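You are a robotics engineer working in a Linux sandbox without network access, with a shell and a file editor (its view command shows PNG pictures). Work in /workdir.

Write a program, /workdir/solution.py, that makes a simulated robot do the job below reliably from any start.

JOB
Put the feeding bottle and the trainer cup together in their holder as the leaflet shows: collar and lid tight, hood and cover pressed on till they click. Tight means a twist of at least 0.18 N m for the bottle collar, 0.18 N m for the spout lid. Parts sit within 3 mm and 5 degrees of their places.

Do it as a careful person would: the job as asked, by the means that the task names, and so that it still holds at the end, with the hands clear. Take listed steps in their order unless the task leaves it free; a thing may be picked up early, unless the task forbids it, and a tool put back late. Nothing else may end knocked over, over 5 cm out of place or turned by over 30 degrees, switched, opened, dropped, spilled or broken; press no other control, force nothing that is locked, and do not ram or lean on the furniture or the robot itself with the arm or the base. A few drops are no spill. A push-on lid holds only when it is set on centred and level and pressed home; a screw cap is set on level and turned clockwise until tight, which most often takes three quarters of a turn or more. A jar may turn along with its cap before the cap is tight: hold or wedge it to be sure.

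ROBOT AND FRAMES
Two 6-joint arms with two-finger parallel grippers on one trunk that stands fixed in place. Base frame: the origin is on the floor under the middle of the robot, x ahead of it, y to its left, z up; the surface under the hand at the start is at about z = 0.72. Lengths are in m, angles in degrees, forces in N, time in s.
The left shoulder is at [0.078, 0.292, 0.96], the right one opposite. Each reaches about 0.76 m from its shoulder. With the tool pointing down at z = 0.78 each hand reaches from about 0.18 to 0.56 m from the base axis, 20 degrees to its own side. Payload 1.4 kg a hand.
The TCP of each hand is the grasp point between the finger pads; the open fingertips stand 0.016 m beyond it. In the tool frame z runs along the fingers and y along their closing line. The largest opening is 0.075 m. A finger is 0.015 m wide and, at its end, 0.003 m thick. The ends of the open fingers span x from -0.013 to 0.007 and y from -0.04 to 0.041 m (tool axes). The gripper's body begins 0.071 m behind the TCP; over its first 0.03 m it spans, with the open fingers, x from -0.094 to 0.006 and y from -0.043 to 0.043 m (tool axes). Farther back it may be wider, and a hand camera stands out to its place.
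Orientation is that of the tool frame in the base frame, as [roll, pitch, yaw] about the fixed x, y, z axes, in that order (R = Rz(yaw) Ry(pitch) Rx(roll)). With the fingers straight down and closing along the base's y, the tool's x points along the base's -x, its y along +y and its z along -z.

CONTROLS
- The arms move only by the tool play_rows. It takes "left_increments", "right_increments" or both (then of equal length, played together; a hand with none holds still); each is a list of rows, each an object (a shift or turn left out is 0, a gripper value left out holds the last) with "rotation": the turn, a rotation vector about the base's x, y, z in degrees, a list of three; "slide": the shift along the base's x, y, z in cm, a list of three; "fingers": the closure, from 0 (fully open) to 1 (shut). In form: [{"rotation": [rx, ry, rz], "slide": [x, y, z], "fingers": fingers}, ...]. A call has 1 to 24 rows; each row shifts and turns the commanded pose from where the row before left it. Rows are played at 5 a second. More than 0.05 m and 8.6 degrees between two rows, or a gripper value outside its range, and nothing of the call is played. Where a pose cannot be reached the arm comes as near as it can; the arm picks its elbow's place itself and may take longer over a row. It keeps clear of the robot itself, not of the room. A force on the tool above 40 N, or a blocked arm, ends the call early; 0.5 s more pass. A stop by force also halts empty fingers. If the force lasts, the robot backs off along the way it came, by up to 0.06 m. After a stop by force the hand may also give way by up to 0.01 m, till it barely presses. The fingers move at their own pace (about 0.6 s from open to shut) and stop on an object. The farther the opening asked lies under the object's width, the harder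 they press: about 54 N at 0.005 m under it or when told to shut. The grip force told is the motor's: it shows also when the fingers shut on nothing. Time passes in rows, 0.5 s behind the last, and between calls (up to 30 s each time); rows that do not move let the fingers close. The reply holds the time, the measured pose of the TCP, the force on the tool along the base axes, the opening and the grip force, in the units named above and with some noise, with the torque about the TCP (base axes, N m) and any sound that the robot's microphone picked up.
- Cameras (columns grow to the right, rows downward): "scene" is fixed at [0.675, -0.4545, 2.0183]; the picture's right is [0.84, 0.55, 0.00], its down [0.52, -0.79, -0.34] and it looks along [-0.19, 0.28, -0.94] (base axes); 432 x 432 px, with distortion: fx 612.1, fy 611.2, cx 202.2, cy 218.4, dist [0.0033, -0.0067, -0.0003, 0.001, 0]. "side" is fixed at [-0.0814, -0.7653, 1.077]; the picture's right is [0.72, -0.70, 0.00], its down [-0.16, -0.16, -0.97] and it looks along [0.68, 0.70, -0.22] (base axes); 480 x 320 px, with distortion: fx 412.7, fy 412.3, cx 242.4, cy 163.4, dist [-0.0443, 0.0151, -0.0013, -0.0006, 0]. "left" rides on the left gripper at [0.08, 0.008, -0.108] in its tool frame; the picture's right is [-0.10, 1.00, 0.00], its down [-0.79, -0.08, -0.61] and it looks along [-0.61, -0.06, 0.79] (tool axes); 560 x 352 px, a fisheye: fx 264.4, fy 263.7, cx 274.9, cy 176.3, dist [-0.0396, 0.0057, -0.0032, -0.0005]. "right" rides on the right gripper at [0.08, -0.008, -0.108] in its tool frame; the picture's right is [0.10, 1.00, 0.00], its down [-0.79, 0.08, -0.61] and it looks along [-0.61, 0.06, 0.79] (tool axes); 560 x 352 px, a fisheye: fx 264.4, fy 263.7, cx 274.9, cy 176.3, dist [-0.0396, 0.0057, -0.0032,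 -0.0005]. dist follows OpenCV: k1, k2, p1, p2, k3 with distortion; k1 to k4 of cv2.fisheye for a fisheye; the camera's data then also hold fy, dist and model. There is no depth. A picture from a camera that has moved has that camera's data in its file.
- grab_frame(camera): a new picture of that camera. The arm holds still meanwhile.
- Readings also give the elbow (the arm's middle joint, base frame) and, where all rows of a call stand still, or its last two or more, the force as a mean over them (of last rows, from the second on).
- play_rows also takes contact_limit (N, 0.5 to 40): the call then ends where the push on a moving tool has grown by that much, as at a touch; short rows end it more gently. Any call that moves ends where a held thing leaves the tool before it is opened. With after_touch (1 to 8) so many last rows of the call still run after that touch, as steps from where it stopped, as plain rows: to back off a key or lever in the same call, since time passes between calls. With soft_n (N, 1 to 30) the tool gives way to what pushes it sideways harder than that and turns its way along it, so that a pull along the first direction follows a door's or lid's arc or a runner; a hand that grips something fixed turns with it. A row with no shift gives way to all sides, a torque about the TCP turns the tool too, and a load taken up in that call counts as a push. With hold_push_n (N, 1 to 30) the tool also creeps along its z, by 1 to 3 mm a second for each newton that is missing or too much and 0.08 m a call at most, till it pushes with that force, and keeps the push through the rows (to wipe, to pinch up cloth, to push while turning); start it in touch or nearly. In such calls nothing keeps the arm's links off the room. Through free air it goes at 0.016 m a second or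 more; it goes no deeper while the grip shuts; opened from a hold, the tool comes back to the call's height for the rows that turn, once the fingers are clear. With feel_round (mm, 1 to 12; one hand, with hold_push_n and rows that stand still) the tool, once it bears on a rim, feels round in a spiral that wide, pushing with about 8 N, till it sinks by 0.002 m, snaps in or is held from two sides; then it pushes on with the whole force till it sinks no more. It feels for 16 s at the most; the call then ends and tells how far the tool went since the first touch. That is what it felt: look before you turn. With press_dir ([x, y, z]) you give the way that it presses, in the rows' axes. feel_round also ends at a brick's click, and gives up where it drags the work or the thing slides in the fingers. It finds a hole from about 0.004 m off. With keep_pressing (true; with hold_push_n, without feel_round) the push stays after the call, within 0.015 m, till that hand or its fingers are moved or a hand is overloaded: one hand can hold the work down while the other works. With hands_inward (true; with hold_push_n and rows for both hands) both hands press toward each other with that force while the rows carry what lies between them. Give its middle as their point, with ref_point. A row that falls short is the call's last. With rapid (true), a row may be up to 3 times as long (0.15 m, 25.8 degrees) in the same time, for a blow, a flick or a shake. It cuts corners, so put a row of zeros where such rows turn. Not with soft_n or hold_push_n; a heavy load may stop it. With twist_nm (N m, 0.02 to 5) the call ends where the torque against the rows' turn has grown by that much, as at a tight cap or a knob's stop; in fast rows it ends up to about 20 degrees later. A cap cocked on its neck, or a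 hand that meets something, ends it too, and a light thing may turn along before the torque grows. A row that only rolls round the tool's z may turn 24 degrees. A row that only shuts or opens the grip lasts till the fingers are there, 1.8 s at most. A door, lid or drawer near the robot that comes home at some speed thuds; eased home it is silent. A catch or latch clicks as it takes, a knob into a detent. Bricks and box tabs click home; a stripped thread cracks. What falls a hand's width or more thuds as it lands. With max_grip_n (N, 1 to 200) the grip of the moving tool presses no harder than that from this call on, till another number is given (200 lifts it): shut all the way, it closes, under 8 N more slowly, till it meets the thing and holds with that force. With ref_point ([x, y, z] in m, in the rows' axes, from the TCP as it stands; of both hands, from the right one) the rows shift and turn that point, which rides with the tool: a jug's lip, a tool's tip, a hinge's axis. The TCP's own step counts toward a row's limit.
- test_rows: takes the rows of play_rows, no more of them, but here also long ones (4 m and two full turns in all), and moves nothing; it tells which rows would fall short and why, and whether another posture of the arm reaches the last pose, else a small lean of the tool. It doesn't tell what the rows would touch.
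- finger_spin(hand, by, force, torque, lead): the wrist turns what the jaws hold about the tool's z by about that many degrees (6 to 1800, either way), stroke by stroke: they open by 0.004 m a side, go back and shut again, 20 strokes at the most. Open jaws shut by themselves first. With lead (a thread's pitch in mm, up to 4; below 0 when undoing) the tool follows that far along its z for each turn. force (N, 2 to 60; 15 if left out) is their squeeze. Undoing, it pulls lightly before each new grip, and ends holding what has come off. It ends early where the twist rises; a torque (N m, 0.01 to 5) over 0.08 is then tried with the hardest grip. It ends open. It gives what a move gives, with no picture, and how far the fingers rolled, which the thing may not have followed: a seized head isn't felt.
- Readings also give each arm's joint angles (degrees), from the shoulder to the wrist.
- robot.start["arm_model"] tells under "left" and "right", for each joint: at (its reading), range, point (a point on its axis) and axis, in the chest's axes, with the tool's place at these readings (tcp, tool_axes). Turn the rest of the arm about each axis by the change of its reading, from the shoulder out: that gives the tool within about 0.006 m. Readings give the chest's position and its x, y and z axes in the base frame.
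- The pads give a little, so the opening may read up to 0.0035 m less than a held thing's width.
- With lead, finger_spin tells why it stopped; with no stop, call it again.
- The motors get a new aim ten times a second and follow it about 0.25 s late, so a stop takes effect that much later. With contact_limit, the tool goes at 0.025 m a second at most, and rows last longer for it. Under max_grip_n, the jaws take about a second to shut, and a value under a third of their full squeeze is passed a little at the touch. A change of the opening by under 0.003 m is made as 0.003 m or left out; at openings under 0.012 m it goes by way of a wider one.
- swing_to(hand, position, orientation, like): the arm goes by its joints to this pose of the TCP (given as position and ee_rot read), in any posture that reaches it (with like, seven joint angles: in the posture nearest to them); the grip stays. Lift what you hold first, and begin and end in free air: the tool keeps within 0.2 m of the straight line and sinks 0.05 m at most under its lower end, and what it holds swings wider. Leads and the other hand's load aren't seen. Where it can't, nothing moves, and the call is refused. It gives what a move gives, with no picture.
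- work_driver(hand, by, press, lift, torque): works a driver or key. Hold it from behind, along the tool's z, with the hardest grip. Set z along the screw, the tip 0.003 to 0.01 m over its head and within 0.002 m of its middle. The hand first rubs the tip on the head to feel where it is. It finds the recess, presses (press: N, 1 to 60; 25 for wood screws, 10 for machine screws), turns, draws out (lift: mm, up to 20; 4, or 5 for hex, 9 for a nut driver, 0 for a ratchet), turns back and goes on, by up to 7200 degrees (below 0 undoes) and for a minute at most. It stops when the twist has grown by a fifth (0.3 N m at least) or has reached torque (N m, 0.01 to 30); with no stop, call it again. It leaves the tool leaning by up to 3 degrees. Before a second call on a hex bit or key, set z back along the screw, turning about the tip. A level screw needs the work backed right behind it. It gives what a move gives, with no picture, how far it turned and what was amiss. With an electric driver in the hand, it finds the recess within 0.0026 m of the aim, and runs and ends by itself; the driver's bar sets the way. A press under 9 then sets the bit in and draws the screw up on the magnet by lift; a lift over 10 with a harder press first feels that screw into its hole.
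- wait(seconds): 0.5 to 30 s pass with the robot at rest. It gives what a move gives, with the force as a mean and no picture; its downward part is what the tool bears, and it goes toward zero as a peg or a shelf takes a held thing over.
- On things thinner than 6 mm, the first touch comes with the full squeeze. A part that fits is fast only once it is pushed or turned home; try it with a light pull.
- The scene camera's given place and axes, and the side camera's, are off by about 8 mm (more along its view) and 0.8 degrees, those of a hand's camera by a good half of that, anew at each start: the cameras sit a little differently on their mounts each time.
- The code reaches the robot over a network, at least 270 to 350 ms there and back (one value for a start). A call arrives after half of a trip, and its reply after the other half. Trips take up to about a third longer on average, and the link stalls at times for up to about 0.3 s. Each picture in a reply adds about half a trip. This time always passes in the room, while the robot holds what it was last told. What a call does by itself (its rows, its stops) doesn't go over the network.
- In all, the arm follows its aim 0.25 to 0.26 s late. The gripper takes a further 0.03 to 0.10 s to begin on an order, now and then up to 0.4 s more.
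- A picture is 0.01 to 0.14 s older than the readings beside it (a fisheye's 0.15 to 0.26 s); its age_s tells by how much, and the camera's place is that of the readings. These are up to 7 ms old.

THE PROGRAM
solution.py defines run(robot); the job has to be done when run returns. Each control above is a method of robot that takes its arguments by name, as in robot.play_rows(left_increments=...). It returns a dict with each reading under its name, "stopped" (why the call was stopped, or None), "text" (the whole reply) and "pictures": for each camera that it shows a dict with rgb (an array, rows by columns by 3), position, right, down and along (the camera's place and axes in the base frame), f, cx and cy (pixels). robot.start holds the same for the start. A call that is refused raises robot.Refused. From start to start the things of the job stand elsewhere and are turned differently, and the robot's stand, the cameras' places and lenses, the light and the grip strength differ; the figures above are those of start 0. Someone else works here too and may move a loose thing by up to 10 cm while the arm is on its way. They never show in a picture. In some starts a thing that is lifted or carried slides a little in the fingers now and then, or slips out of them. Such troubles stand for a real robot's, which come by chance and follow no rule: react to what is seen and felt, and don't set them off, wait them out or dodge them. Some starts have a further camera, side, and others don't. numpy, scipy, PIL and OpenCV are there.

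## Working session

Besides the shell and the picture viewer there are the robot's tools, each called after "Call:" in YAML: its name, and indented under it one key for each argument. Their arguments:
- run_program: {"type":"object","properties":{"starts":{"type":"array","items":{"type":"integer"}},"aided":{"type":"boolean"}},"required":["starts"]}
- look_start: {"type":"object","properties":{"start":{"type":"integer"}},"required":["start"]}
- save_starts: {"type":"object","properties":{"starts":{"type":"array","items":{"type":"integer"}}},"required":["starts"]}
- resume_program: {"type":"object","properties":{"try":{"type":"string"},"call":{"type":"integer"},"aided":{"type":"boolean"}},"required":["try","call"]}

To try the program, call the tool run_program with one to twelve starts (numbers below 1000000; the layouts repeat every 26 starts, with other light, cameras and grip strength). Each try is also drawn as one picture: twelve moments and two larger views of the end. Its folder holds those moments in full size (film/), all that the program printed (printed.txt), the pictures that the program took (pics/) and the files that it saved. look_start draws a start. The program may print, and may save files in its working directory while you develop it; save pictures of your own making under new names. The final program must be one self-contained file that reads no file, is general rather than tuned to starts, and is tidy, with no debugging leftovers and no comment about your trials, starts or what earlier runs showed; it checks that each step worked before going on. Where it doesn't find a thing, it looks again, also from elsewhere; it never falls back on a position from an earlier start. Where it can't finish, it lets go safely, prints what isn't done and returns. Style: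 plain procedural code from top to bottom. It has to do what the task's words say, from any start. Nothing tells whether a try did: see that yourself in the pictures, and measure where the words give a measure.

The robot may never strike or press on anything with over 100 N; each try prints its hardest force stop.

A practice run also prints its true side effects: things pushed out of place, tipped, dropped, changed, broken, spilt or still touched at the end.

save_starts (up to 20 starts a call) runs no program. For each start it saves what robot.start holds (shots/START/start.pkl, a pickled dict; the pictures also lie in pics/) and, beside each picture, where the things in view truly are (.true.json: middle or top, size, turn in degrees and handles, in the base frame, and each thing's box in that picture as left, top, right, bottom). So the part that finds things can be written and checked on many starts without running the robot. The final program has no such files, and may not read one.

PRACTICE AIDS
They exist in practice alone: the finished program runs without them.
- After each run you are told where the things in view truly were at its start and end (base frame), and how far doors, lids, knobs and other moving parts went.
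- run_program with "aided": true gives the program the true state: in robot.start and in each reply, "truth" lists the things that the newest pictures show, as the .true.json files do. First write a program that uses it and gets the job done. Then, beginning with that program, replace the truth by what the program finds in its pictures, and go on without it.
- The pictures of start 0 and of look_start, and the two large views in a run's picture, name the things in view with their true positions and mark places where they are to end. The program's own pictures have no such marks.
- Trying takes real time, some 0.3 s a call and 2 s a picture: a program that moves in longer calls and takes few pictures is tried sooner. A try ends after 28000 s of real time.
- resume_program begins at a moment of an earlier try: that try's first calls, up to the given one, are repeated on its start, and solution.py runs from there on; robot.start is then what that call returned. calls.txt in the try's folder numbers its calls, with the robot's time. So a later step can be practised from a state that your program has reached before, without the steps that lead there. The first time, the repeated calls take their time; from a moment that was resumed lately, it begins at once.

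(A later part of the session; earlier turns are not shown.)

Call:
run_program:
  starts: [33,38,32,40,42,50,43,27,31,28,29,34]
  aided: true

```text
start 33: the program ran to its end; ended at 1166 s after 714 calls; force stops 0; side effects: none; picture: runs/025_start33/film.png
truly, at the start (base frame, m): feeding bottle middle [0.584, 0.168, 0.789], turned -90.0 degrees; vent tube middle [0.604, 0.05, 0.77], turned -90.0 degrees; bottle teat middle [0.482, 0.165, 0.746], turned -90.0 degrees; trainer cup middle [0.588, -0.115, 0.77], turned -90.0 degrees; handle ring middle [0.572, -0.208, 0.759], turned 0.0 degrees; bottle collar middle [0.482, 0.248, 0.737], turned -90.0 degrees; bottle hood middle [0.584, 0.252, 0.747], turned -90.0 degrees; spout lid middle [0.482, -0.128, 0.749], turned -90.0 degrees; spout cover middle [0.464, -0.215, 0.742], turned -90.0 degrees; right pink door handle screw middle [0.491, 0.683, 0.884], turned to 0.0 degrees (shut 0.0, open 720.0); screwdriver middle [0.63, -0.469, 0.731], turned 84.0 degrees; cabinet top panel middle [0.284, -0.815, 0.74], turned -94.0 degrees; loose right pink cabinet door middle [0.642, 0.727, 0.855], turned 132.0 degrees; screwdriver middle [0.668, 0.451, 0.733], turned 42.0 degrees
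truly, at the end (base frame, m): feeding bottle middle [0.504, 0.073, 0.794], turned 4.0 degrees; vent tube middle [0.503, 0.073, 0.825], turned 38.0 degrees; bottle teat middle [0.504, 0.072, 0.882], turned -21.0 degrees; trainer cup middle [0.504, -0.032, 0.775], turned 24.0 degrees; handle ring middle [0.503, -0.032, 0.777], turned 90.0 degrees; bottle collar middle [0.504, 0.073, 0.859], turned 148.0 degrees; bottle hood middle [0.504, 0.073, 0.888], turned -64.0 degrees; spout lid middle [0.504, -0.032, 0.826], turned -177.0 degrees; spout cover middle [0.504, -0.032, 0.841], turned -64.0 degrees; right pink door handle screw middle [0.491, 0.683, 0.884], turned to 0.0 degrees (shut 0.0, open 720.0); screwdriver middle [0.63, -0.469, 0.731], turned 84.0 degrees; screwdriver middle [0.668, 0.451, 0.733], turned 42.0 degrees
truly, parts that move: right pink door handle screw turns from 0 (shut) to 720 (open) degrees: 0 at the start, 0 to 0 on the way, 0 at the end; left teal door pivot pin slides from 0 (shut) to 8 (open) mm: -0 at the start, -0 to -0 on the way, -0 at the end; left teal door handle screw turns from 0 (shut) to 720 (open) degrees: -0 at the start, -0 to -0 on the way, -0 at the end; left pink door pivot pin slides from 0 (shut) to 8 (open) mm: -0 at the start, -0 to -0 on the way, -0 at the end; left orange cabinet door turns from 0 (shut) to 150 (open) degrees: 0 at the start, 0 to 0 on the way, 0 at the end; right orange cabinet door turns from 0 (shut) to 150 (open) degrees: 0 at the start, 0 to 0 on the way, 0 at the end; left orange door handle screw turns from 0 (shut) to 720 (open) degrees: 0 at the start, 0 to 0 on the way, 0 at the end; loose left panel upper front barb slides from 0 (shut) to 4 (open) mm: -0 at the start, -0 to -0 on the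 way, -0 at the end

start 38: the program ran to its end; ended at 1118 s after 715 calls; force stops 0; side effects: none; picture: runs/025_start38/film.png
truly, at the start (base frame, m): feeding bottle middle [0.584, 0.168, 0.789], turned -90.0 degrees; vent tube middle [0.604, 0.05, 0.77], turned -90.0 degrees; bottle teat middle [0.482, 0.165, 0.746], turned -90.0 degrees; trainer cup middle [0.588, -0.115, 0.77], turned -90.0 degrees; handle ring middle [0.572, -0.208, 0.759], turned 0.0 degrees; bottle collar middle [0.482, 0.248, 0.737], turned -90.0 degrees; bottle hood middle [0.584, 0.252, 0.747], turned -90.0 degrees; spout lid middle [0.482, -0.128, 0.749], turned -90.0 degrees; spout cover middle [0.464, -0.215, 0.742], turned -90.0 degrees; twin holder middle [0.502, 0.02, 0.736], turned -90.0 degrees; drying tray middle [0.532, 0.02, 0.752], turned -90.0 degrees; leaflet middle [0.77, -0.208, 0.853], turned -92.0 degrees; screwdriver middle [0.63, -0.469, 0.731], turned 84.0 degrees
truly, at the end (base frame, m): feeding bottle middle [0.499, 0.068, 0.794], turned 7.0 degrees; vent tube middle [0.498, 0.067, 0.825], turned 41.0 degrees; bottle teat middle [0.498, 0.067, 0.882], turned -15.0 degrees; trainer cup middle [0.496, -0.038, 0.775], turned -178.0 degrees; handle ring middle [0.495, -0.038, 0.777], turned -91.0 degrees; bottle collar middle [0.499, 0.068, 0.859], turned 161.0 degrees; bottle hood middle [0.499, 0.068, 0.888], turned -69.0 degrees; spout lid middle [0.496, -0.038, 0.826], turned 16.0 degrees; spout cover middle [0.496, -0.038, 0.841], turned -16.0 degrees; screwdriver middle [0.63, -0.469, 0.731], turned 84.0 degrees; screwdriver middle [0.668, 0.451, 0.733], turned 42.0 degrees; twin holder middle [0.497, 0.015, 0.736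], turned -92.0 degrees
truly, parts that move: left teal door pivot pin slides from 0 (shut) to 8 (open) mm: -0 at the start, -0 to -0 on the way, -0 at the end; left teal door handle screw turns from 0 (shut) to 720 (open) degrees: -0 at the start, -0 to -0 on the way, -0 at the end; left pink door pivot pin slides from 0 (shut) to 8 (open) mm: -0 at the start, -0 to -0 on the way, -0 at the end; left orange cabinet door turns from 0 (shut) to 150 (open) degrees: 0 at the start, 0 to 0 on the way, 0 at the end; loose left panel upper front barb slides from 0 (shut) to 4 (open) mm: -0 at the start, -0 to -0 on the way, -0 at the end; loose right panel upper rear barb slides from 0 (shut) to 4 (open) mm: -0 at the start, -0 to -0 on the way, -0 at the end; right orange cabinet door turns from 0 (shut) to 150 (open) degrees: 0 at the start, 0 to 0 on the way, 0 at the end; left orange door handle screw turns from 0 (shut) to 720 (open) degrees: 0 at the start, 0 to 0 on the way, 0 at the end

start 32: the program ran to its end; ended at 1116 s after 736 calls; force stops 0; side effects: none; picture: runs/025_start32/film.png
truly, at the start (base frame, m): feeding bottle middle [0.584, 0.168, 0.789], turned -90.0 degrees; vent tube middle [0.604, 0.05, 0.77], turned -90.0 degrees; bottle teat middle [0.482, 0.165, 0.746], turned -90.0 degrees; trainer cup middle [0.588, -0.115, 0.77], turned -90.0 degrees; handle ring middle [0.572, -0.208, 0.759], turned 0.0 degrees; bottle collar middle [0.482, 0.248, 0.737], turned -90.0 degrees; bottle hood middle [0.584, 0.252, 0.747], turned -90.0 degrees; spout lid middle [0.482, -0.128, 0.749], turned -90.0 degrees; spout cover middle [0.464, -0.215, 0.742], turned -90.0 degrees; screwdriver middle [0.63, -0.469, 0.731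], turned 84.0 degrees; cabinet top panel middle [0.284, -0.815, 0.74], turned -94.0 degrees
truly, at the end (base frame, m): feeding bottle middle [0.504, 0.07, 0.794], turned 0.0 degrees; vent tube middle [0.504, 0.07, 0.825], turned 35.0 degrees; bottle teat middle [0.504, 0.071, 0.882], turned -26.0 degrees; trainer cup middle [0.502, -0.033, 0.775], turned -161.0 degrees; handle ring middle [0.502, -0.033, 0.777], turned -92.0 degrees; bottle collar middle [0.504, 0.07, 0.859], turned 156.0 degrees; bottle hood middle [0.504, 0.07, 0.888], turned -69.0 degrees; spout lid middle [0.502, -0.033, 0.826], turned 4.0 degrees; spout cover middle [0.502, -0.033, 0.841], turned -65.0 degrees; screwdriver middle [0.63, -0.469, 0.731], turned 84.0 degrees; screwdriver middle [0.668, 0.451, 0.733], turned 42.0 degrees
truly, parts that move: left teal door pivot pin slides from 0 (shut) to 8 (open) mm: -0 at the start, -0 to -0 on the way, -0 at the end; left teal door handle screw turns from 0 (shut) to 720 (open) degrees: -0 at the start, -0 to -0 on the way, -0 at the end; left pink door pivot pin slides from 0 (shut) to 8 (open) mm: -0 at the start, -0 to -0 on the way, -0 at the end; left orange cabinet door turns from 0 (shut) to 150 (open) degrees: 0 at the start, 0 to 0 on the way, 0 at the end; loose left panel upper front barb slides from 0 (shut) to 4 (open) mm: -0 at the start, -0 to -0 on the way, -0 at the end; right orange cabinet door turns from 0 (shut) to 150 (open) degrees: 0 at the start, 0 to 0 on the way, 0 at the end; left orange door handle screw turns from 0 (shut) to 720 (open) degrees: 0 at the start, 0 to 0 on the way, 0 at the end; loose right panel upper rear barb slides from 0 (shut) to 4 (open) mm: -0 at the start, -0 to -0 on the way, -0 at the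 end

start 40: the program ran to its end; ended at 1108 s after 676 calls; force stops 0; side effects: none; picture: runs/025_start40/film.png
truly, at the start (base frame, m): feeding bottle middle [0.534, 0.218, 0.789], turned -90.0 degrees; vent tube middle [0.554, 0.1, 0.77], turned -90.0 degrees; bottle teat middle [0.432, 0.215, 0.746], turned -90.0 degrees; trainer cup middle [0.538, -0.065, 0.77], turned -90.0 degrees; handle ring middle [0.523, -0.219, 0.746], turned 43.0 degrees; bottle collar middle [0.432, 0.298, 0.737], turned -90.0 degrees; bottle hood middle [0.534, 0.302, 0.747], turned -90.0 degrees; spout lid middle [0.432, -0.078, 0.749], turned -90.0 degrees; spout cover middle [0.414, -0.165, 0.742], turned -90.0 degrees; right pink door pivot pin middle [0.408, 0.749, 0.866], slid to -0.0 (shut 0.0, open 0.008); twin holder middle [0.452, 0.07, 0.736], turned -90.0 degrees; drying tray middle [0.482, 0.07, 0.752], turned -90.0 degrees; screwdriver middle [0.618, 0.501, 0.733], turned 42.0 degrees; loose right pink cabinet door middle [0.592, 0.777, 0.855], turned 132.0 degrees; leaflet middle [0.716, -0.161, 0.853], turned -93.0 degrees; loose left teal cabinet door middle [0.644, 0.76, 0.75], turned 117.0 degrees
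truly, at the end (base frame, m): feeding bottle middle [0.453, 0.121, 0.794], turned -119.0 degrees; vent tube middle [0.454, 0.121, 0.825], turned -83.0 degrees; bottle teat middle [0.453, 0.121, 0.882], turned -144.0 degrees; trainer cup middle [0.453, 0.017, 0.775], turned -74.0 degrees; handle ring middle [0.453, 0.017, 0.777], turned 89.0 degrees; bottle collar middle [0.453, 0.121, 0.859], turned 32.0 degrees; bottle hood middle [0.453, 0.121, 0.888], turned -171.0 degrees; spout lid middle [0.453, 0.017, 0.826], turned 96.0 degrees; spout cover middle [0.453, 0.017, 0.841], turned -63.0 degrees; screwdriver middle [0.58, -0.419, 0.731], turned 84.0 degrees; screwdriver middle [0.618, 0.501, 0.733], turned 42.0 degrees; leaflet middle [0.716, -0.161, 0.853], turned -93.0 degrees; drying tray middle [0.482, 0.07, 0.752], turned -90.0 degrees; twin holder middle [0.453, 0.069, 0.736], turned -90.0 degrees; loose right pink cabinet door middle [0.592, 0.777, 0.855], turned 132.0 degrees
truly, parts that move: right pink door pivot pin slides from 0 (shut) to 8 (open) mm: -0 at the start, -0 to -0 on the way, -0 at the end; left teal door pivot pin slides from 0 (shut) to 8 (open) mm: -0 at the start, -0 to -0 on the way, -0 at the end; left teal door handle screw turns from 0 (shut) to 720 (open) degrees: -0 at the start, -0 to -0 on the way, -0 at the end; left pink door pivot pin slides from 0 (shut) to 8 (open) mm: -0 at the start, -0 to -0 on the way, -0 at the end; left orange cabinet door turns from 0 (shut) to 150 (open) degrees: 0 at the start, 0 to 0 on the way, 0 at the end; loose left panel upper front barb slides from 0 (shut) to 4 (open) mm: -0 at the start, -0 to -0 on the way, -0 at the end; right orange cabinet door turns from 0 (shut) to 150 (open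) degrees: 0 at the start, 0 to 0 on the way, 0 at the end; left orange door handle screw turns from 0 (shut) to 720 (open) degrees: 0 at the start, 0 to 0 on the way, 0 at the end

start 42: the program ran to its end; ended at 1100 s after 571 calls; force stops 0; side effects: none; picture: runs/025_start42/film.png
truly, at the start (base frame, m): feeding bottle middle [0.534, 0.168, 0.789], turned -90.0 degrees; vent tube middle [0.554, 0.05, 0.77], turned -90.0 degrees; bottle teat middle [0.432, 0.165, 0.746], turned -90.0 degrees; trainer cup middle [0.538, -0.115, 0.77], turned -90.0 degrees; handle ring middle [0.521, -0.272, 0.746], turned 126.0 degrees; bottle collar middle [0.432, 0.248, 0.737], turned -90.0 degrees; bottle hood middle [0.534, 0.252, 0.747], turned -90.0 degrees; spout lid middle [0.432, -0.128, 0.749], turned -90.0 degrees; spout cover middle [0.414, -0.215, 0.742], turned -90.0 degrees; screwdriver middle [0.58, -0.469, 0.731], turned 84.0 degrees; right pink door pivot pin middle [0.408, 0.699, 0.866], slid to -0.0 (shut 0.0, open 0.008); cabinet top panel middle [0.234, -0.815, 0.74], turned -94.0 degrees; screwdriver middle [0.618, 0.451, 0.733], turned 42.0 degrees; loose right pink cabinet door middle [0.592, 0.727, 0.855], turned 132.0 degrees
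truly, at the end (base frame, m): feeding bottle middle [0.451, 0.071, 0.794], turned 12.0 degrees; vent tube middle [0.451, 0.072, 0.825], turned 38.0 degrees; bottle teat middle [0.451, 0.072, 0.882], turned -19.0 degrees; trainer cup middle [0.451, -0.032, 0.775], turned -92.0 degrees; handle ring middle [0.5, -0.252, 0.736], turned 142.0 degrees; bottle collar middle [0.451, 0.071, 0.859], turned 151.0 degrees; bottle hood middle [0.451, 0.071, 0.888], turned -74.0 degrees; spout lid middle [0.432, -0.128, 0.749], turned -90.0 degrees; spout cover middle [0.414, -0.215, 0.742], turned -90.0 degrees; screwdriver middle [0.58, -0.469, 0.731], turned 84.0 degrees; screwdriver middle [0.618, 0.451, 0.733], turned 42.0 degrees; leaflet middle [0.715, -0.21, 0.853], turned -90.0 degrees; twin holder middle [0.452, 0.02, 0.736], turned -90.0 degrees; drying tray middle [0.482, 0.02, 0.752], turned -90.0 degrees; loose right pink cabinet door middle [0.592, 0.727, 0.855], turned 132.0 degrees
truly, parts that move: right pink door pivot pin slides from 0 (shut) to 8 (open) mm: -0 at the start, -0 to -0 on the way, -0 at the end; left teal door handle screw turns from 0 (shut) to 720 (open) degrees: -0 at the start, -0 to -0 on the way, -0 at the end; left teal door pivot pin slides from 0 (shut) to 8 (open) mm: -0 at the start, -0 to -0 on the way, -0 at the end; left pink door pivot pin slides from 0 (shut) to 8 (open) mm: -0 at the start, -0 to -0 on the way, -0 at the end; left orange cabinet door turns from 0 (shut) to 150 (open) degrees: 0 at the start, 0 to 0 on the way, 0 at the end; loose left panel upper front barb slides from 0 (shut) to 4 (open) mm: -0 at the start, -0 to -0 on the way, -0 at the end; loose right panel upper rear barb slides from 0 (shut) to 4 (open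) mm: -0 at the start, -0 to -0 on the way, -0 at the end; left orange door handle screw turns from 0 (shut) to 720 (open) degrees: 0 at the start, 0 to 0 on the way, 0 at the end

start 50: the program ran to its end; ended at 1134 s after 705 calls; force stops 0; side effects: none; picture: runs/025_start50/film.png
truly, at the start (base frame, m): feeding bottle middle [0.534, 0.268, 0.789], turned -90.0 degrees; vent tube middle [0.554, 0.15, 0.77], turned -90.0 degrees; bottle teat middle [0.432, 0.265, 0.746], turned -90.0 degrees; trainer cup middle [0.538, -0.015, 0.77], turned -90.0 degrees; handle ring middle [0.522, -0.108, 0.759], turned 0.0 degrees; bottle collar middle [0.432, 0.348, 0.737], turned -90.0 degrees; bottle hood middle [0.534, 0.352, 0.747], turned -90.0 degrees; spout lid middle [0.432, -0.028, 0.749], turned -90.0 degrees; spout cover middle [0.414, -0.115, 0.742], turned -90.0 degrees; twin holder middle [0.452, 0.12, 0.736], turned -90.0 degrees; screwdriver middle [0.58, -0.368, 0.731], turned 84.0 degrees; drying tray middle [0.482, 0.12, 0.752], turned -90.0 degrees; cabinet top panel middle [0.234, -0.715, 0.74], turned -94.0 degrees
truly, at the end (base frame, m): feeding bottle middle [0.453, 0.167, 0.794], turned 14.0 degrees; vent tube middle [0.453, 0.167, 0.825], turned 53.0 degrees; bottle teat middle [0.453, 0.167, 0.882], turned -5.0 degrees; trainer cup middle [0.449, 0.063, 0.775], turned 149.0 degrees; handle ring middle [0.45, 0.064, 0.777], turned -90.0 degrees; bottle collar middle [0.453, 0.167, 0.859], turned 58.0 degrees; bottle hood middle [0.453, 0.167, 0.888], turned -160.0 degrees; spout lid middle [0.449, 0.063, 0.826], turned -59.0 degrees; spout cover middle [0.449, 0.063, 0.841], turned -58.0 degrees;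 screwdriver middle [0.58, -0.368, 0.731], turned 84.0 degrees; screwdriver middle [0.618, 0.551, 0.733], turned 42.0 degrees; leaflet middle [0.715, -0.11, 0.853], turned -90.0 degrees; twin holder middle [0.451, 0.114, 0.736], turned -92.0 degrees; drying tray middle [0.482, 0.119, 0.752], turned -90.0 degrees
truly, parts that move: left teal door pivot pin slides from 0 (shut) to 8 (open) mm: -0 at the start, -0 to -0 on the way, -0 at the end; left teal door handle screw turns from 0 (shut) to 720 (open) degrees: -0 at the start, -0 to -0 on the way, -0 at the end; left pink door pivot pin slides from 0 (shut) to 8 (open) mm: -0 at the start, -0 to -0 on the way, -0 at the end; left orange cabinet door turns from 0 (shut) to 150 (open) degrees: 0 at the start, 0 to 0 on the way, 0 at the end; right orange cabinet door turns from 0 (shut) to 150 (open) degrees: 0 at the start, 0 to 0 on the way, 0 at the end; left orange door handle screw turns from 0 (shut) to 720 (open) degrees: 0 at the start, 0 to 0 on the way, 0 at the end; right orange door handle screw turns from 0 (shut) to 720 (open) degrees: 0 at the start, 0 to 0 on the way, 0 at the end

start 43: the program ran to its end; ended at 1001 s after 626 calls; force stops 0; side effects: none; picture: runs/025_start43/film.png
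truly, at the start (base frame, m): feeding bottle middle [0.534, 0.118, 0.789], turned -90.0 degrees; vent tube middle [0.554, 0.0, 0.77], turned -90.0 degrees; bottle teat middle [0.432, 0.115, 0.746], turned -90.0 degrees; trainer cup middle [0.538, -0.165, 0.77], turned -90.0 degrees; handle ring middle [0.522, -0.258, 0.759], turned 0.0 degrees; bottle collar middle [0.432, 0.198, 0.737], turned -90.0 degrees; bottle hood middle [0.534, 0.202, 0.747], turned -90.0 degrees; spout lid middle [0.432, -0.178, 0.749], turned -90.0 degrees; spout cover middle [0.414, -0.265, 0.742], turned -90.0 degrees; twin holder middle [0.452, -0.03, 0.736], turned -90.0 degrees; drying tray middle [0.482, -0.03, 0.752], turned -90.0 degrees
truly, at the end (base frame, m): feeding bottle middle [0.452, 0.023, 0.794], turned 17.0 degrees; vent tube middle [0.452, 0.023, 0.825], turned 51.0 degrees; bottle teat middle [0.453, 0.023, 0.882], turned -12.0 degrees; trainer cup middle [0.451, -0.081, 0.775], turned 170.0 degrees; handle ring middle [0.451, -0.082, 0.777], turned -91.0 degrees; bottle collar middle [0.452, 0.023, 0.859], turned 154.0 degrees; bottle hood middle [0.452, 0.023, 0.888], turned -73.0 degrees; spout lid middle [0.451, -0.081, 0.826], turned -33.0 degrees; spout cover middle [0.451, -0.081, 0.841], turned -79.0 degrees; screwdriver middle [0.58, -0.519, 0.731], turned 84.0 degrees; screwdriver middle [0.618, 0.401, 0.733], turned 42.0 degrees; twin holder middle [0.452, -0.03, 0.736], turned -91.0 degrees; drying tray middle [0.482, -0.03, 0.752], turned -90.0 degrees; leaflet middle [0.72, -0.233, 0.853], turned -89.0 degrees; loose right pink cabinet door middle [0.592, 0.677, 0.855], turned 132.0 degrees
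truly, parts that move: right pink door pivot pin slides from 0 (shut) to 8 (open) mm: -0 at the start, -0 to -0 on the way, -0 at the end; right pink door handle screw turns from 0 (shut) to 720 (open) degrees: 0 at the start, 0 to 0 on the way, 0 at the end; right teal door pivot pin slides from 0 (shut) to 8 (open) mm: -0 at the start, -0 to -0 on the way, -0 at the end; left teal door pivot pin slides from 0 (shut) to 8 (open) mm: -0 at the start, -0 to -0 on the way, -0 at the end; left teal door handle screw turns from 0 (shut) to 720 (open) degrees: -0 at the start, -0 to -0 on the way, -0 at the end; left pink door pivot pin slides from 0 (shut) to 8 (open) mm: -0 at the start, -0 to -0 on the way, -0 at the end; left orange cabinet door turns from 0 (shut) to 150 (open) degrees: 0 at the start, 0 to 0 on the way, 0 at the end; loose left panel upper front barb slides from 0 (shut) to 4 (open) mm: -0 at the start, -0 to -0 on the way, -0 at the end

start 27: the program ran to its end; ended at 1077 s after 642 calls; force stops 0; side effects: none; picture: runs/025_start27/film.png
truly, at the start (base frame, m): feeding bottle middle [0.534, 0.168, 0.789], turned -90.0 degrees; vent tube middle [0.554, 0.05, 0.77], turned -90.0 degrees; bottle teat middle [0.432, 0.165, 0.746], turned -90.0 degrees; trainer cup middle [0.538, -0.115, 0.77], turned -90.0 degrees; handle ring middle [0.532, -0.277, 0.744], turned -9.0 degrees; bottle collar middle [0.432, 0.248, 0.737], turned -90.0 degrees; bottle hood middle [0.534, 0.252, 0.747], turned -90.0 degrees; spout lid middle [0.432, -0.128, 0.749], turned -90.0 degrees; spout cover middle [0.414, -0.215, 0.742], turned -90.0 degrees; twin holder middle [0.452, 0.02, 0.736], turned -90.0 degrees; drying tray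 middle [0.482, 0.02, 0.752], turned -90.0 degrees; leaflet middle [0.713, -0.212, 0.853], turned -91.0 degrees; screwdriver middle [0.58, -0.469, 0.731], turned 84.0 degrees; screwdriver middle [0.618, 0.451, 0.733], turned 42.0 degrees
truly, at the end (base frame, m): feeding bottle middle [0.457, 0.069, 0.794], turned 21.0 degrees; vent tube middle [0.457, 0.069, 0.825], turned 30.0 degrees; bottle teat middle [0.457, 0.069, 0.882], turned 166.0 degrees; trainer cup middle [0.455, -0.035, 0.775], turned 37.0 degrees; handle ring middle [0.455, -0.035, 0.777], turned -91.0 degrees; bottle collar middle [0.457, 0.069, 0.859], turned 161.0 degrees; bottle hood middle [0.457, 0.069, 0.888], turned -71.0 degrees; spout lid middle [0.455, -0.035, 0.826], turned -112.0 degrees; spout cover middle [0.455, -0.035, 0.841], turned -59.0 degrees; screwdriver middle [0.58, -0.469, 0.731], turned 84.0 degrees; screwdriver middle [0.618, 0.451, 0.733], turned 42.0 degrees; leaflet middle [0.713, -0.212, 0.853], turned -91.0 degrees; twin holder middle [0.455, 0.016, 0.736], turned -91.0 degrees; drying tray middle [0.483, 0.019, 0.752], turned -90.0 degrees
truly, parts that move: left teal door pivot pin slides from 0 (shut) to 8 (open) mm: -0 at the start, -0 to -0 on the way, -0 at the end; right teal door handle screw turns from 0 (shut) to 720 (open) degrees: 0 at the start, 0 to 0 on the way, 0 at the end; left teal door handle screw turns from 0 (shut) to 720 (open) degrees: -0 at the start, -0 to -0 on the way, -0 at the end; left pink door pivot pin slides from 0 (shut) to 8 (open) mm: -0 at the start, -0 to -0 on the way, -0 at the end; left orange cabinet door turns from 0 (shut) to 150 (open) degrees: 0 at the start, 0 to 0 on the way, 0 at the end; loose left panel upper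 front barb slides from 0 (shut) to 4 (open) mm: -0 at the start, -0 to -0 on the way, -0 at the end; right orange cabinet door turns from 0 (shut) to 150 (open) degrees: 0 at the start, 0 to 0 on the way, 0 at the end; left orange door handle screw turns from 0 (shut) to 720 (open) degrees: 0 at the start, 0 to 0 on the way, 0 at the end

start 31: the program ran to its end; ended at 1071 s after 647 calls; force stops 0; side effects: none; picture: runs/025_start31/film.png
truly, at the start (base frame, m): feeding bottle middle [0.534, 0.218, 0.789], turned -90.0 degrees; vent tube middle [0.554, 0.1, 0.77], turned -90.0 degrees; bottle teat middle [0.432, 0.215, 0.746], turned -90.0 degrees; trainer cup middle [0.538, -0.065, 0.77], turned -90.0 degrees; handle ring middle [0.356, -0.024, 0.744], turned 84.0 degrees; bottle collar middle [0.432, 0.298, 0.737], turned -90.0 degrees; bottle hood middle [0.534, 0.302, 0.747], turned -90.0 degrees; spout lid middle [0.432, -0.078, 0.749], turned -90.0 degrees; spout cover middle [0.414, -0.165, 0.742], turned -90.0 degrees; twin holder middle [0.452, 0.07, 0.736], turned -90.0 degrees; drying tray middle [0.482, 0.07, 0.752], turned -90.0 degrees
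truly, at the end (base frame, m): feeding bottle middle [0.454, 0.118, 0.794], turned -113.0 degrees; vent tube middle [0.454, 0.118, 0.825], turned -77.0 degrees; bottle teat middle [0.454, 0.118, 0.882], turned -133.0 degrees; trainer cup middle [0.45, 0.015, 0.775], turned 179.0 degrees; handle ring middle [0.45, 0.015, 0.777], turned -91.0 degrees; bottle collar middle [0.454, 0.118, 0.859], turned 40.0 degrees; bottle hood middle [0.454, 0.118, 0.888], turned -173.0 degrees; spout lid middle [0.45, 0.015, 0.826], turned -36.0 degrees; spout cover middle [0.45, 0.015, 0.841], turned -92.0 degrees; screwdriver middle [0.58, -0.419, 0.731], turned 84.0 degrees; screwdriver middle [0.618, 0.501, 0.733], turned 42.0 degrees; leaflet middle [0.713, -0.16, 0.853], turned -88.0 degrees; twin holder middle [0.452, 0.066, 0.736], turned -92.0 degrees; drying tray middle [0.482, 0.069, 0.752], turned -90.0 degrees
truly, parts that move: right teal door handle screw turns from 0 (shut) to 720 (open) degrees: 0 at the start, 0 to 0 on the way, 0 at the end; left teal door pivot pin slides from 0 (shut) to 8 (open) mm: -0 at the start, -0 to -0 on the way, -0 at the end; left teal door handle screw turns from 0 (shut) to 720 (open) degrees: -0 at the start, -0 to -0 on the way, -0 at the end; left pink door pivot pin slides from 0 (shut) to 8 (open) mm: -0 at the start, -0 to -0 on the way, -0 at the end; left orange cabinet door turns from 0 (shut) to 150 (open) degrees: 0 at the start, 0 to 0 on the way, 0 at the end; right orange cabinet door turns from 0 (shut) to 150 (open) degrees: 0 at the start, 0 to 0 on the way, 0 at the end; left orange door handle screw turns from 0 (shut) to 720 (open) degrees: 0 at the start, 0 to 0 on the way, 0 at the end; loose right panel upper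 rear barb slides from 0 (shut) to 4 (open) mm: -0 at the start, -0 to -0 on the way, -0 at the end

start 28: the program ran to its end; ended at 988 s after 601 calls; force stops 0; side effects: none; picture: runs/025_start28/film.png
truly, at the start (base frame, m): feeding bottle middle [0.534, 0.268, 0.789], turned -90.0 degrees; vent tube middle [0.554, 0.15, 0.77], turned -90.0 degrees; bottle teat middle [0.432, 0.265, 0.746], turned -90.0 degrees; trainer cup middle [0.538, -0.015, 0.77], turned -90.0 degrees; handle ring middle [0.522, -0.108, 0.759], turned 0.0 degrees; bottle collar middle [0.432, 0.348, 0.737], turned -90.0 degrees; bottle hood middle [0.534, 0.352, 0.747], turned -90.0 degrees; spout lid middle [0.432, -0.028, 0.749], turned -90.0 degrees; spout cover middle [0.414, -0.115, 0.742], turned -90.0 degrees; twin holder middle [0.452, 0.12, 0.736], turned -90.0 degrees; screwdriver middle [0.58, -0.369, 0.731], turned 84.0 degrees; drying tray middle [0.482, 0.12, 0.752], turned -90.0 degrees; cabinet top panel middle [0.234, -0.715, 0.74], turned -94.0 degrees; screwdriver middle [0.618, 0.551, 0.733], turned 42.0 degrees; microfibre cloth middle [0.765, 0.27, 0.726], its own corners [[0.659, 0.309, 0.723], [0.681, 0.172, 0.732], [0.786, 0.339, 0.728], [0.846, 0.369, 0.724]], 62% lying open
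truly, at the end (base frame, m): feeding bottle middle [0.455, 0.171, 0.794], turned 4.0 degrees; vent tube middle [0.456, 0.171, 0.825], turned 57.0 degrees; bottle teat middle [0.455, 0.171, 0.882], turned -2.0 degrees; trainer cup middle [0.454, 0.067, 0.775], turned 169.0 degrees; handle ring middle [0.454, 0.067, 0.777], turned -91.0 degrees; bottle collar middle [0.455, 0.171, 0.859], turned 67.0 degrees; bottle hood middle [0.455, 0.171, 0.888], turned -156.0 degrees; spout lid middle [0.454, 0.067, 0.826], turned -51.0 degrees; spout cover middle [0.454, 0.067, 0.841], turned -45.0 degrees; screwdriver middle [0.58, -0.369, 0.731], turned 84.0 degrees; screwdriver middle [0.618, 0.551, 0.733], turned 42.0 degrees; leaflet middle [0.715, -0.114, 0.853], turned -92.0 degrees; twin holder middle [0.454, 0.118, 0.736], turned -91.0 degrees; drying tray middle [0.482, 0.12, 0.752], turned -90.0 degrees
truly, parts that move: left teal door pivot pin slides from 0 (shut) to 8 (open) mm: -0 at the start, -0 to -0 on the way, -0 at the end; left teal door handle screw turns from 0 (shut) to 720 (open) degrees: -0 at the start, -0 to -0 on the way, -0 at the end; left pink door pivot pin slides from 0 (shut) to 8 (open) mm: -0 at the start, -0 to -0 on the way, -0 at the end; left orange cabinet door turns from 0 (shut) to 150 (open) degrees: 0 at the start, 0 to 0 on the way, 0 at the end; right orange cabinet door turns from 0 (shut) to 150 (open) degrees: 0 at the start, 0 to 0 on the way, 0 at the end; left orange door handle screw turns from 0 (shut) to 720 (open) degrees: 0 at the start, 0 to 0 on the way, 0 at the end; right pink door pivot pin slides from 0 (shut) to 8 (open) mm: -0 at the start, -0 to -0 on the way, -0 at the end; right orange door handle screw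 turns from 0 (shut) to 720 (open) degrees: 0 at the start, 0 to 0 on the way, 0 at the end

start 29: the program ran to its end; ended at 939 s after 477 calls; force stops 0; side effects: none; picture: runs/025_start29/film.png
truly, at the start (base frame, m): feeding bottle middle [0.534, 0.118, 0.789], turned -90.0 degrees; vent tube middle [0.554, 0.0, 0.77], turned -90.0 degrees; bottle teat middle [0.432, 0.115, 0.746], turned -90.0 degrees; trainer cup middle [0.538, -0.165, 0.77], turned -90.0 degrees; handle ring middle [0.52, -0.316, 0.746], turned -132.0 degrees; bottle collar middle [0.432, 0.198, 0.737], turned -90.0 degrees; bottle hood middle [0.534, 0.202, 0.747], turned -90.0 degrees; spout lid middle [0.432, -0.178, 0.749], turned -90.0 degrees; spout cover middle [0.414, -0.265, 0.742], turned -90.0 degrees; twin holder middle [0.452, -0.03, 0.736], turned -90.0 degrees; drying tray middle [0.482, -0.03, 0.752], turned -90.0 degrees; leaflet middle [0.714, -0.242, 0.853], turned -90.0 degrees; screwdriver middle [0.58, -0.519, 0.731], turned 84.0 degrees
truly, at the end (base frame, m): feeding bottle middle [0.451, 0.023, 0.794], turned 6.0 degrees; vent tube middle [0.451, 0.023, 0.825], turned 32.0 degrees; bottle teat middle [0.451, 0.024, 0.882], turned -18.0 degrees; trainer cup middle [0.45, -0.082, 0.775], turned -91.0 degrees; handle ring middle [0.583, -0.141, 0.756], turned -91.0 degrees; bottle collar middle [0.451, 0.023, 0.859], turned 144.0 degrees; bottle hood middle [0.451, 0.023, 0.888], turned -59.0 degrees; spout lid middle [0.432, -0.178, 0.749], turned -90.0 degrees; spout cover middle [0.414, -0.265, 0.742], turned -90.0 degrees; screwdriver middle [0.58, -0.519, 0.731], turned 84.0 degrees; screwdriver middle [0.618, 0.401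, 0.733], turned 42.0 degrees; leaflet middle [0.714, -0.242, 0.853], turned -90.0 degrees; twin holder middle [0.45, -0.029, 0.736], turned -90.0 degrees; drying tray middle [0.482, -0.03, 0.752], turned -90.0 degrees; right teal door handle screw middle [0.501, 0.688, 0.78], turned to 0.0 degrees (shut 0.0, open 720.0); loose right pink cabinet door middle [0.592, 0.677, 0.855], turned 132.0 degrees
truly, parts that move: right pink door pivot pin slides from 0 (shut) to 8 (open) mm: -0 at the start, -0 to -0 on the way, -0 at the end; right pink door handle screw turns from 0 (shut) to 720 (open) degrees: 0 at the start, 0 to 0 on the way, 0 at the end; right teal door pivot pin slides from 0 (shut) to 8 (open) mm: -0 at the start, -0 to -0 on the way, -0 at the end; left teal door pivot pin slides from 0 (shut) to 8 (open) mm: -0 at the start, -0 to -0 on the way, -0 at the end; left teal door handle screw turns from 0 (shut) to 720 (open) degrees: -0 at the start, -0 to -0 on the way, -0 at the end; left pink door pivot pin slides from 0 (shut) to 8 (open) mm: -0 at the start, -0 to -0 on the way, -0 at the end; left orange cabinet door turns from 0 (shut) to 150 (open) degrees: 0 at the start, 0 to 0 on the way, 0 at the end; loose left panel upper front barb slides from 0 (shut) to 4 (open) mm: -0 at the start, -0 to -0 on the way, -0 at the end

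start 34: the program ran to its end; ended at 1057 s after 649 calls; force stops 0; side effects: none; picture: runs/025_start34/film.png
truly, at the start (base frame, m): feeding bottle middle [0.534, 0.218, 0.789], turned -90.0 degrees; vent tube middle [0.554, 0.1, 0.77], turned -90.0 degrees; bottle teat middle [0.432, 0.215, 0.746], turned -90.0 degrees; trainer cup middle [0.538, -0.065, 0.77], turned -90.0 degrees; handle ring middle [0.522, -0.158, 0.759], turned 0.0 degrees; bottle collar middle [0.432, 0.298, 0.737], turned -90.0 degrees; bottle hood middle [0.534, 0.302, 0.747], turned -90.0 degrees; spout lid middle [0.432, -0.078, 0.749], turned -90.0 degrees; spout cover middle [0.414, -0.165, 0.742], turned -90.0 degrees; screwdriver middle [0.58, -0.418, 0.731], turned 84.0 degrees; twin holder middle [0.452, 0.07, 0.736], turned -90.0 degrees; drying tray middle [0.482, 0.07, 0.752], turned -90.0 degrees; cabinet top panel middle [0.234, -0.765, 0.74], turned -94.0 degrees
truly, at the end (base frame, m): feeding bottle middle [0.453, 0.12, 0.794], turned 133.0 degrees; vent tube middle [0.453, 0.121, 0.825], turned 167.0 degrees; bottle teat middle [0.453, 0.121, 0.882], turned 106.0 degrees; trainer cup middle [0.452, 0.018, 0.775], turned -146.0 degrees; handle ring middle [0.452, 0.018, 0.777], turned -89.0 degrees; bottle collar middle [0.453, 0.12, 0.859], turned -73.0 degrees; bottle hood middle [0.453, 0.12, 0.888], turned -171.0 degrees; spout lid middle [0.452, 0.018, 0.826], turned 13.0 degrees; spout cover middle [0.452, 0.018, 0.841], turned -64.0 degrees; screwdriver middle [0.58, -0.418, 0.731], turned 84.0 degrees; screwdriver middle [0.618, 0.501, 0.733], turned 42.0 degrees; leaflet middle [0.715, -0.161, 0.853], turned -89.0 degrees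; twin holder middle [0.452, 0.069, 0.736], turned -91.0 degrees; drying tray middle [0.482, 0.07, 0.752], turned -90.0 degrees; loose right pink cabinet door middle [0.592, 0.777, 0.855], turned 132.0 degrees
truly, parts that move: left teal door pivot pin slides from 0 (shut) to 8 (open) mm: -0 at the start, -0 to -0 on the way, -0 at the end; left teal door handle screw turns from 0 (shut) to 720 (open) degrees: -0 at the start, -0 to -0 on the way, -0 at the end; left pink door pivot pin slides from 0 (shut) to 8 (open) mm: -0 at the start, -0 to -0 on the way, -0 at the end; left orange cabinet door turns from 0 (shut) to 150 (open) degrees: 0 at the start, 0 to 0 on the way, 0 at the end; loose left panel upper front barb slides from 0 (shut) to 4 (open) mm: -0 at the start, -0 to -0 on the way, -0 at the end; right orange cabinet door turns from 0 (shut) to 150 (open) degrees: 0 at the start, 0 to 0 on the way, 0 at the end; left orange door handle screw turns from 0 (shut) to 720 (open) degrees: 0 at the start, 0 to 0 on the way, 0 at the end; loose right panel upper rear barb slides from 0 (shut) to 4 (open) mm: -0 at the start, -0 to -0 on the way, -0 at the end
```

```bash
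cd /workdir && cp -r src tmp/src_025 && python3 summ.py 025 | head -150
```

```text
025_start27 #642  | bottle l22. | vent r38. | teat l22 !!#115 teat has been moved. | teat l22 d-1.6/8.7 !!#161 slide teat 2 0.92 0.93 [ 1.1 0. -1.2 -0.3 8.5 0.3] d-0.3/8.5. | collar l22. t5:0.22 t6:0.32 | hood l22. snap21.8 | cup r22. | ring r22. | lid r30. t5:0.37 h83 h1 | cover r22. snap25.3 !!#641 final ['vent', 'teat'] [] -0.4 !!#642 OK
025_start28 #601  | bottle l22. | vent l22. | teat l22 L#108. | collar l22. t6:0.33 | hood l22. snap19.9 | cup r30. | ring r30. | lid r30. t4:0.30 h70 h0 | cover l22. snap13.7 !!#600 final ['vent', 'teat'] [] 0.4 !!#601 OK
025_start29 #477  | bottle l22. | vent l30. | teat l22 L#110 d-0.0/3.3 d0.3/1.4 d-0.5/0.7. | collar l22. t6:0.42 | hood l22. snap30.1 | cup r22. | ring r22 !!#405 ring is not where it was. !!#414 examine ring [((0.86), 62)] !!#416 examine ring [((1.85), 63)] | ring r62 thud-1.3#431 !!#436 ring has slipped out of the fingers. !!#446 examine ring [((0.64), 68), ((0.59), 69)] !!#448 examine ring [] !!#458 examine ring [((0.63), 68)] !!#460 examine ring [((1.29), 55)] !!#460 Trouble: no hand can take the ring. !!#463 Trouble: no hand can take the ring. !!#465 Trouble: no hand can take the ring. !!#467 Trouble: no hand can take the ring. !!#469 Trouble: no hand can take the ring. !!#471 Trouble: no hand can take the ring. !!#473 Trouble: no hand can take the ring. !!#475 Trouble: no hand can take the ring. !!#477 Not done: ring, lid, cover.
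025_start31 #647  | bottle l22. | vent l30. | teat l22 L#114. | collar l22. t6:0.26 t7:0.30 | hood l22. snap23.8 | cup r30. | ring r22 d-1.0/1.8. | lid r22. t5:0.30 h-37 h0 | cover r22. snap24.4 !!#646 final ['vent', 'teat'] [] -0.4 !!#647 OK
025_start32 #736  | bottle l30 !!#34 slide bottle 2 0.60 0.64 [ 4.6 0.5 16.3 -0.2 -2.6 0.1]. | vent l38. | teat l22 d-2.7/5.2 d-0.4/1.0 d0.3/0.4. | collar l22. t6:0.31 | hood l22. snap14.6 | cup r30. | ring r22 d0.1/0.7 !!#451 slide ring 2 0.61 0.84 [ 0.4 -0.5 -0.2 -0.7 5.4 -4. ] d-1.7/4.6 d-0.5/1.4 d-0.0/0.4 d-1.2/0.3 d-0.2/0.3 d-0.1/0.4. | lid r30 d-0.0/1.0. t5:0.31 h-4 h-1 | cover r22. snap21.6 !!#735 final ['vent', 'teat', 'cup'] [] -0.9 !!#736 OK
025_start33 #714  | bottle l30. | vent l38. | teat l22 L#118 d-1.9/8.4 d-1.2/0.8. | collar l22. t6:0.31 | hood l22. snap26.2 | cup r30. | ring r22 d-0.6/0.9 d-0.1/0.7. | lid r30 d-1.0/0.2. t5:0.27 t6:0.35 h66 h1 | cover r22. snap22.3 !!#712 final ['vent', 'teat'] [] 0.4 !!#714 OK
025_start34 #649  | bottle l22. | vent l22. | teat l22 d-0.5/5.5. | collar l22. t6:0.23 t7:0.22 t8:0.27 | hood l22. snap17.5 | cup r30. | ring r22 d-0.3/0.3. | lid r30. t4:0.29 h51 h1 | cover r22. snap20.4 !!#648 final ['vent', 'teat'] [] 1.6 !!#649 OK
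025_start38 #715  | bottle l30. | vent l38. | teat l22 L#108. | collar l22. t6:0.35 | hood l22. snap20. | cup r22. | ring r22 d-0.2/0.5. | lid r22. t11:0.28 h16 h1 | cover r22. snap23.8 !!#714 final ['vent', 'teat'] [] 0.9 !!#715 OK
025_start40 #676  | bottle l22. | vent l22. | teat l22 L#117. | collar l22 d-0.7/0.5. t6:0.24 t7:0.37 | hood l22. snap21.8 | cup r30. | ring r22 !!#425 ring is not where it was. !!#434 examine ring [((0.88), 62)] !!#436 examine ring [((1.86), 63)] | ring r62 d-1.9/0.6. | lid r22. t4:0.38 h-23 h-1 | cover r22. snap22. !!#674 final ['vent', 'teat'] [] -0.5 !!#676 OK
025_start42 #571  | bottle l22. | vent l22. | teat l22 L#114 d-1.8/6.9. | collar l22. t6:0.28 | hood l22. snap16.2 | cup r22. | ring r22 !!#382 ring is not where it was. !!#391 examine ring [((0.89), 63)] !!#393 examine ring [((1.86), 63)] | ring r-18 !!#402 fingers do not hold the ring. !!#412 examine ring [((0.9), 63)] !!#414 examine ring [((1.87), 63)] | ring r-18 !!#426 fingers do not hold the ring. !!#434 examine ring [((0.91), 63), ((0.91), 63)] !!#437 examine ring [((1.87), 64), ((1.87), 64)] | ring r-18 !!#446 fingers do not hold the ring. !!#454 examine ring [((0.89), 63)] !!#456 examine ring [((1.85), 64)] | ring r-18 !!#465 fingers do not hold the ring. !!#473 examine ring [((0.9), 63)] !!#475 examine ring [((1.86), 64)] | ring r-18 !!#485 fingers do not hold the ring. !!#493 examine ring [((0.89), 63), ((0.88), 63)] !!#495 examine ring [((1.86), 64), ((1.85), 64)] | ring r-18 !!#507 fingers do not hold the ring. !!#515 examine ring [((0.9), 63)] !!#517 examine ring [((1.86), 64)] | ring r-18 !!#526 fingers do not hold the ring. !!#534 examine ring [((0.9), 63)] !!#536 examine ring [((1.86), 63)] | ring r-18 !!#546 fingers do not hold the ring. !!#554 examine ring [((0.9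), 63), ((0.55), 73)] !!#556 examine ring [((1.86), 63)] | ring r-18 !!#567 fingers do not hold the ring. !!#571 Not done: ring, lid, cover.
025_start43 #626  | bottle l22. | vent l30. | teat l22. | collar l22. t5:0.26 t6:0.33 | hood l22. snap25.5 | cup r22. | ring r22. | lid r22. t5:0.32 h-6 h0 | cover r22 d-1.9/0.4. snap13. !!#625 final ['vent', 'teat'] [] 0.0 !!#626 OK
025_start50 #705  | bottle l22. | vent l22. | teat l22 L#110 d-1.6/9.8. | collar l22. t6:0.33 | hood l22. snap25.2 | cup r30. | ring r30. | lid r22. !!#602 right hand does not get to its place. t9:0.33 h65 h1 | cover l22. snap17.6 !!#704 final ['vent', 'teat'] [] 1.7 !!#705 OK
```

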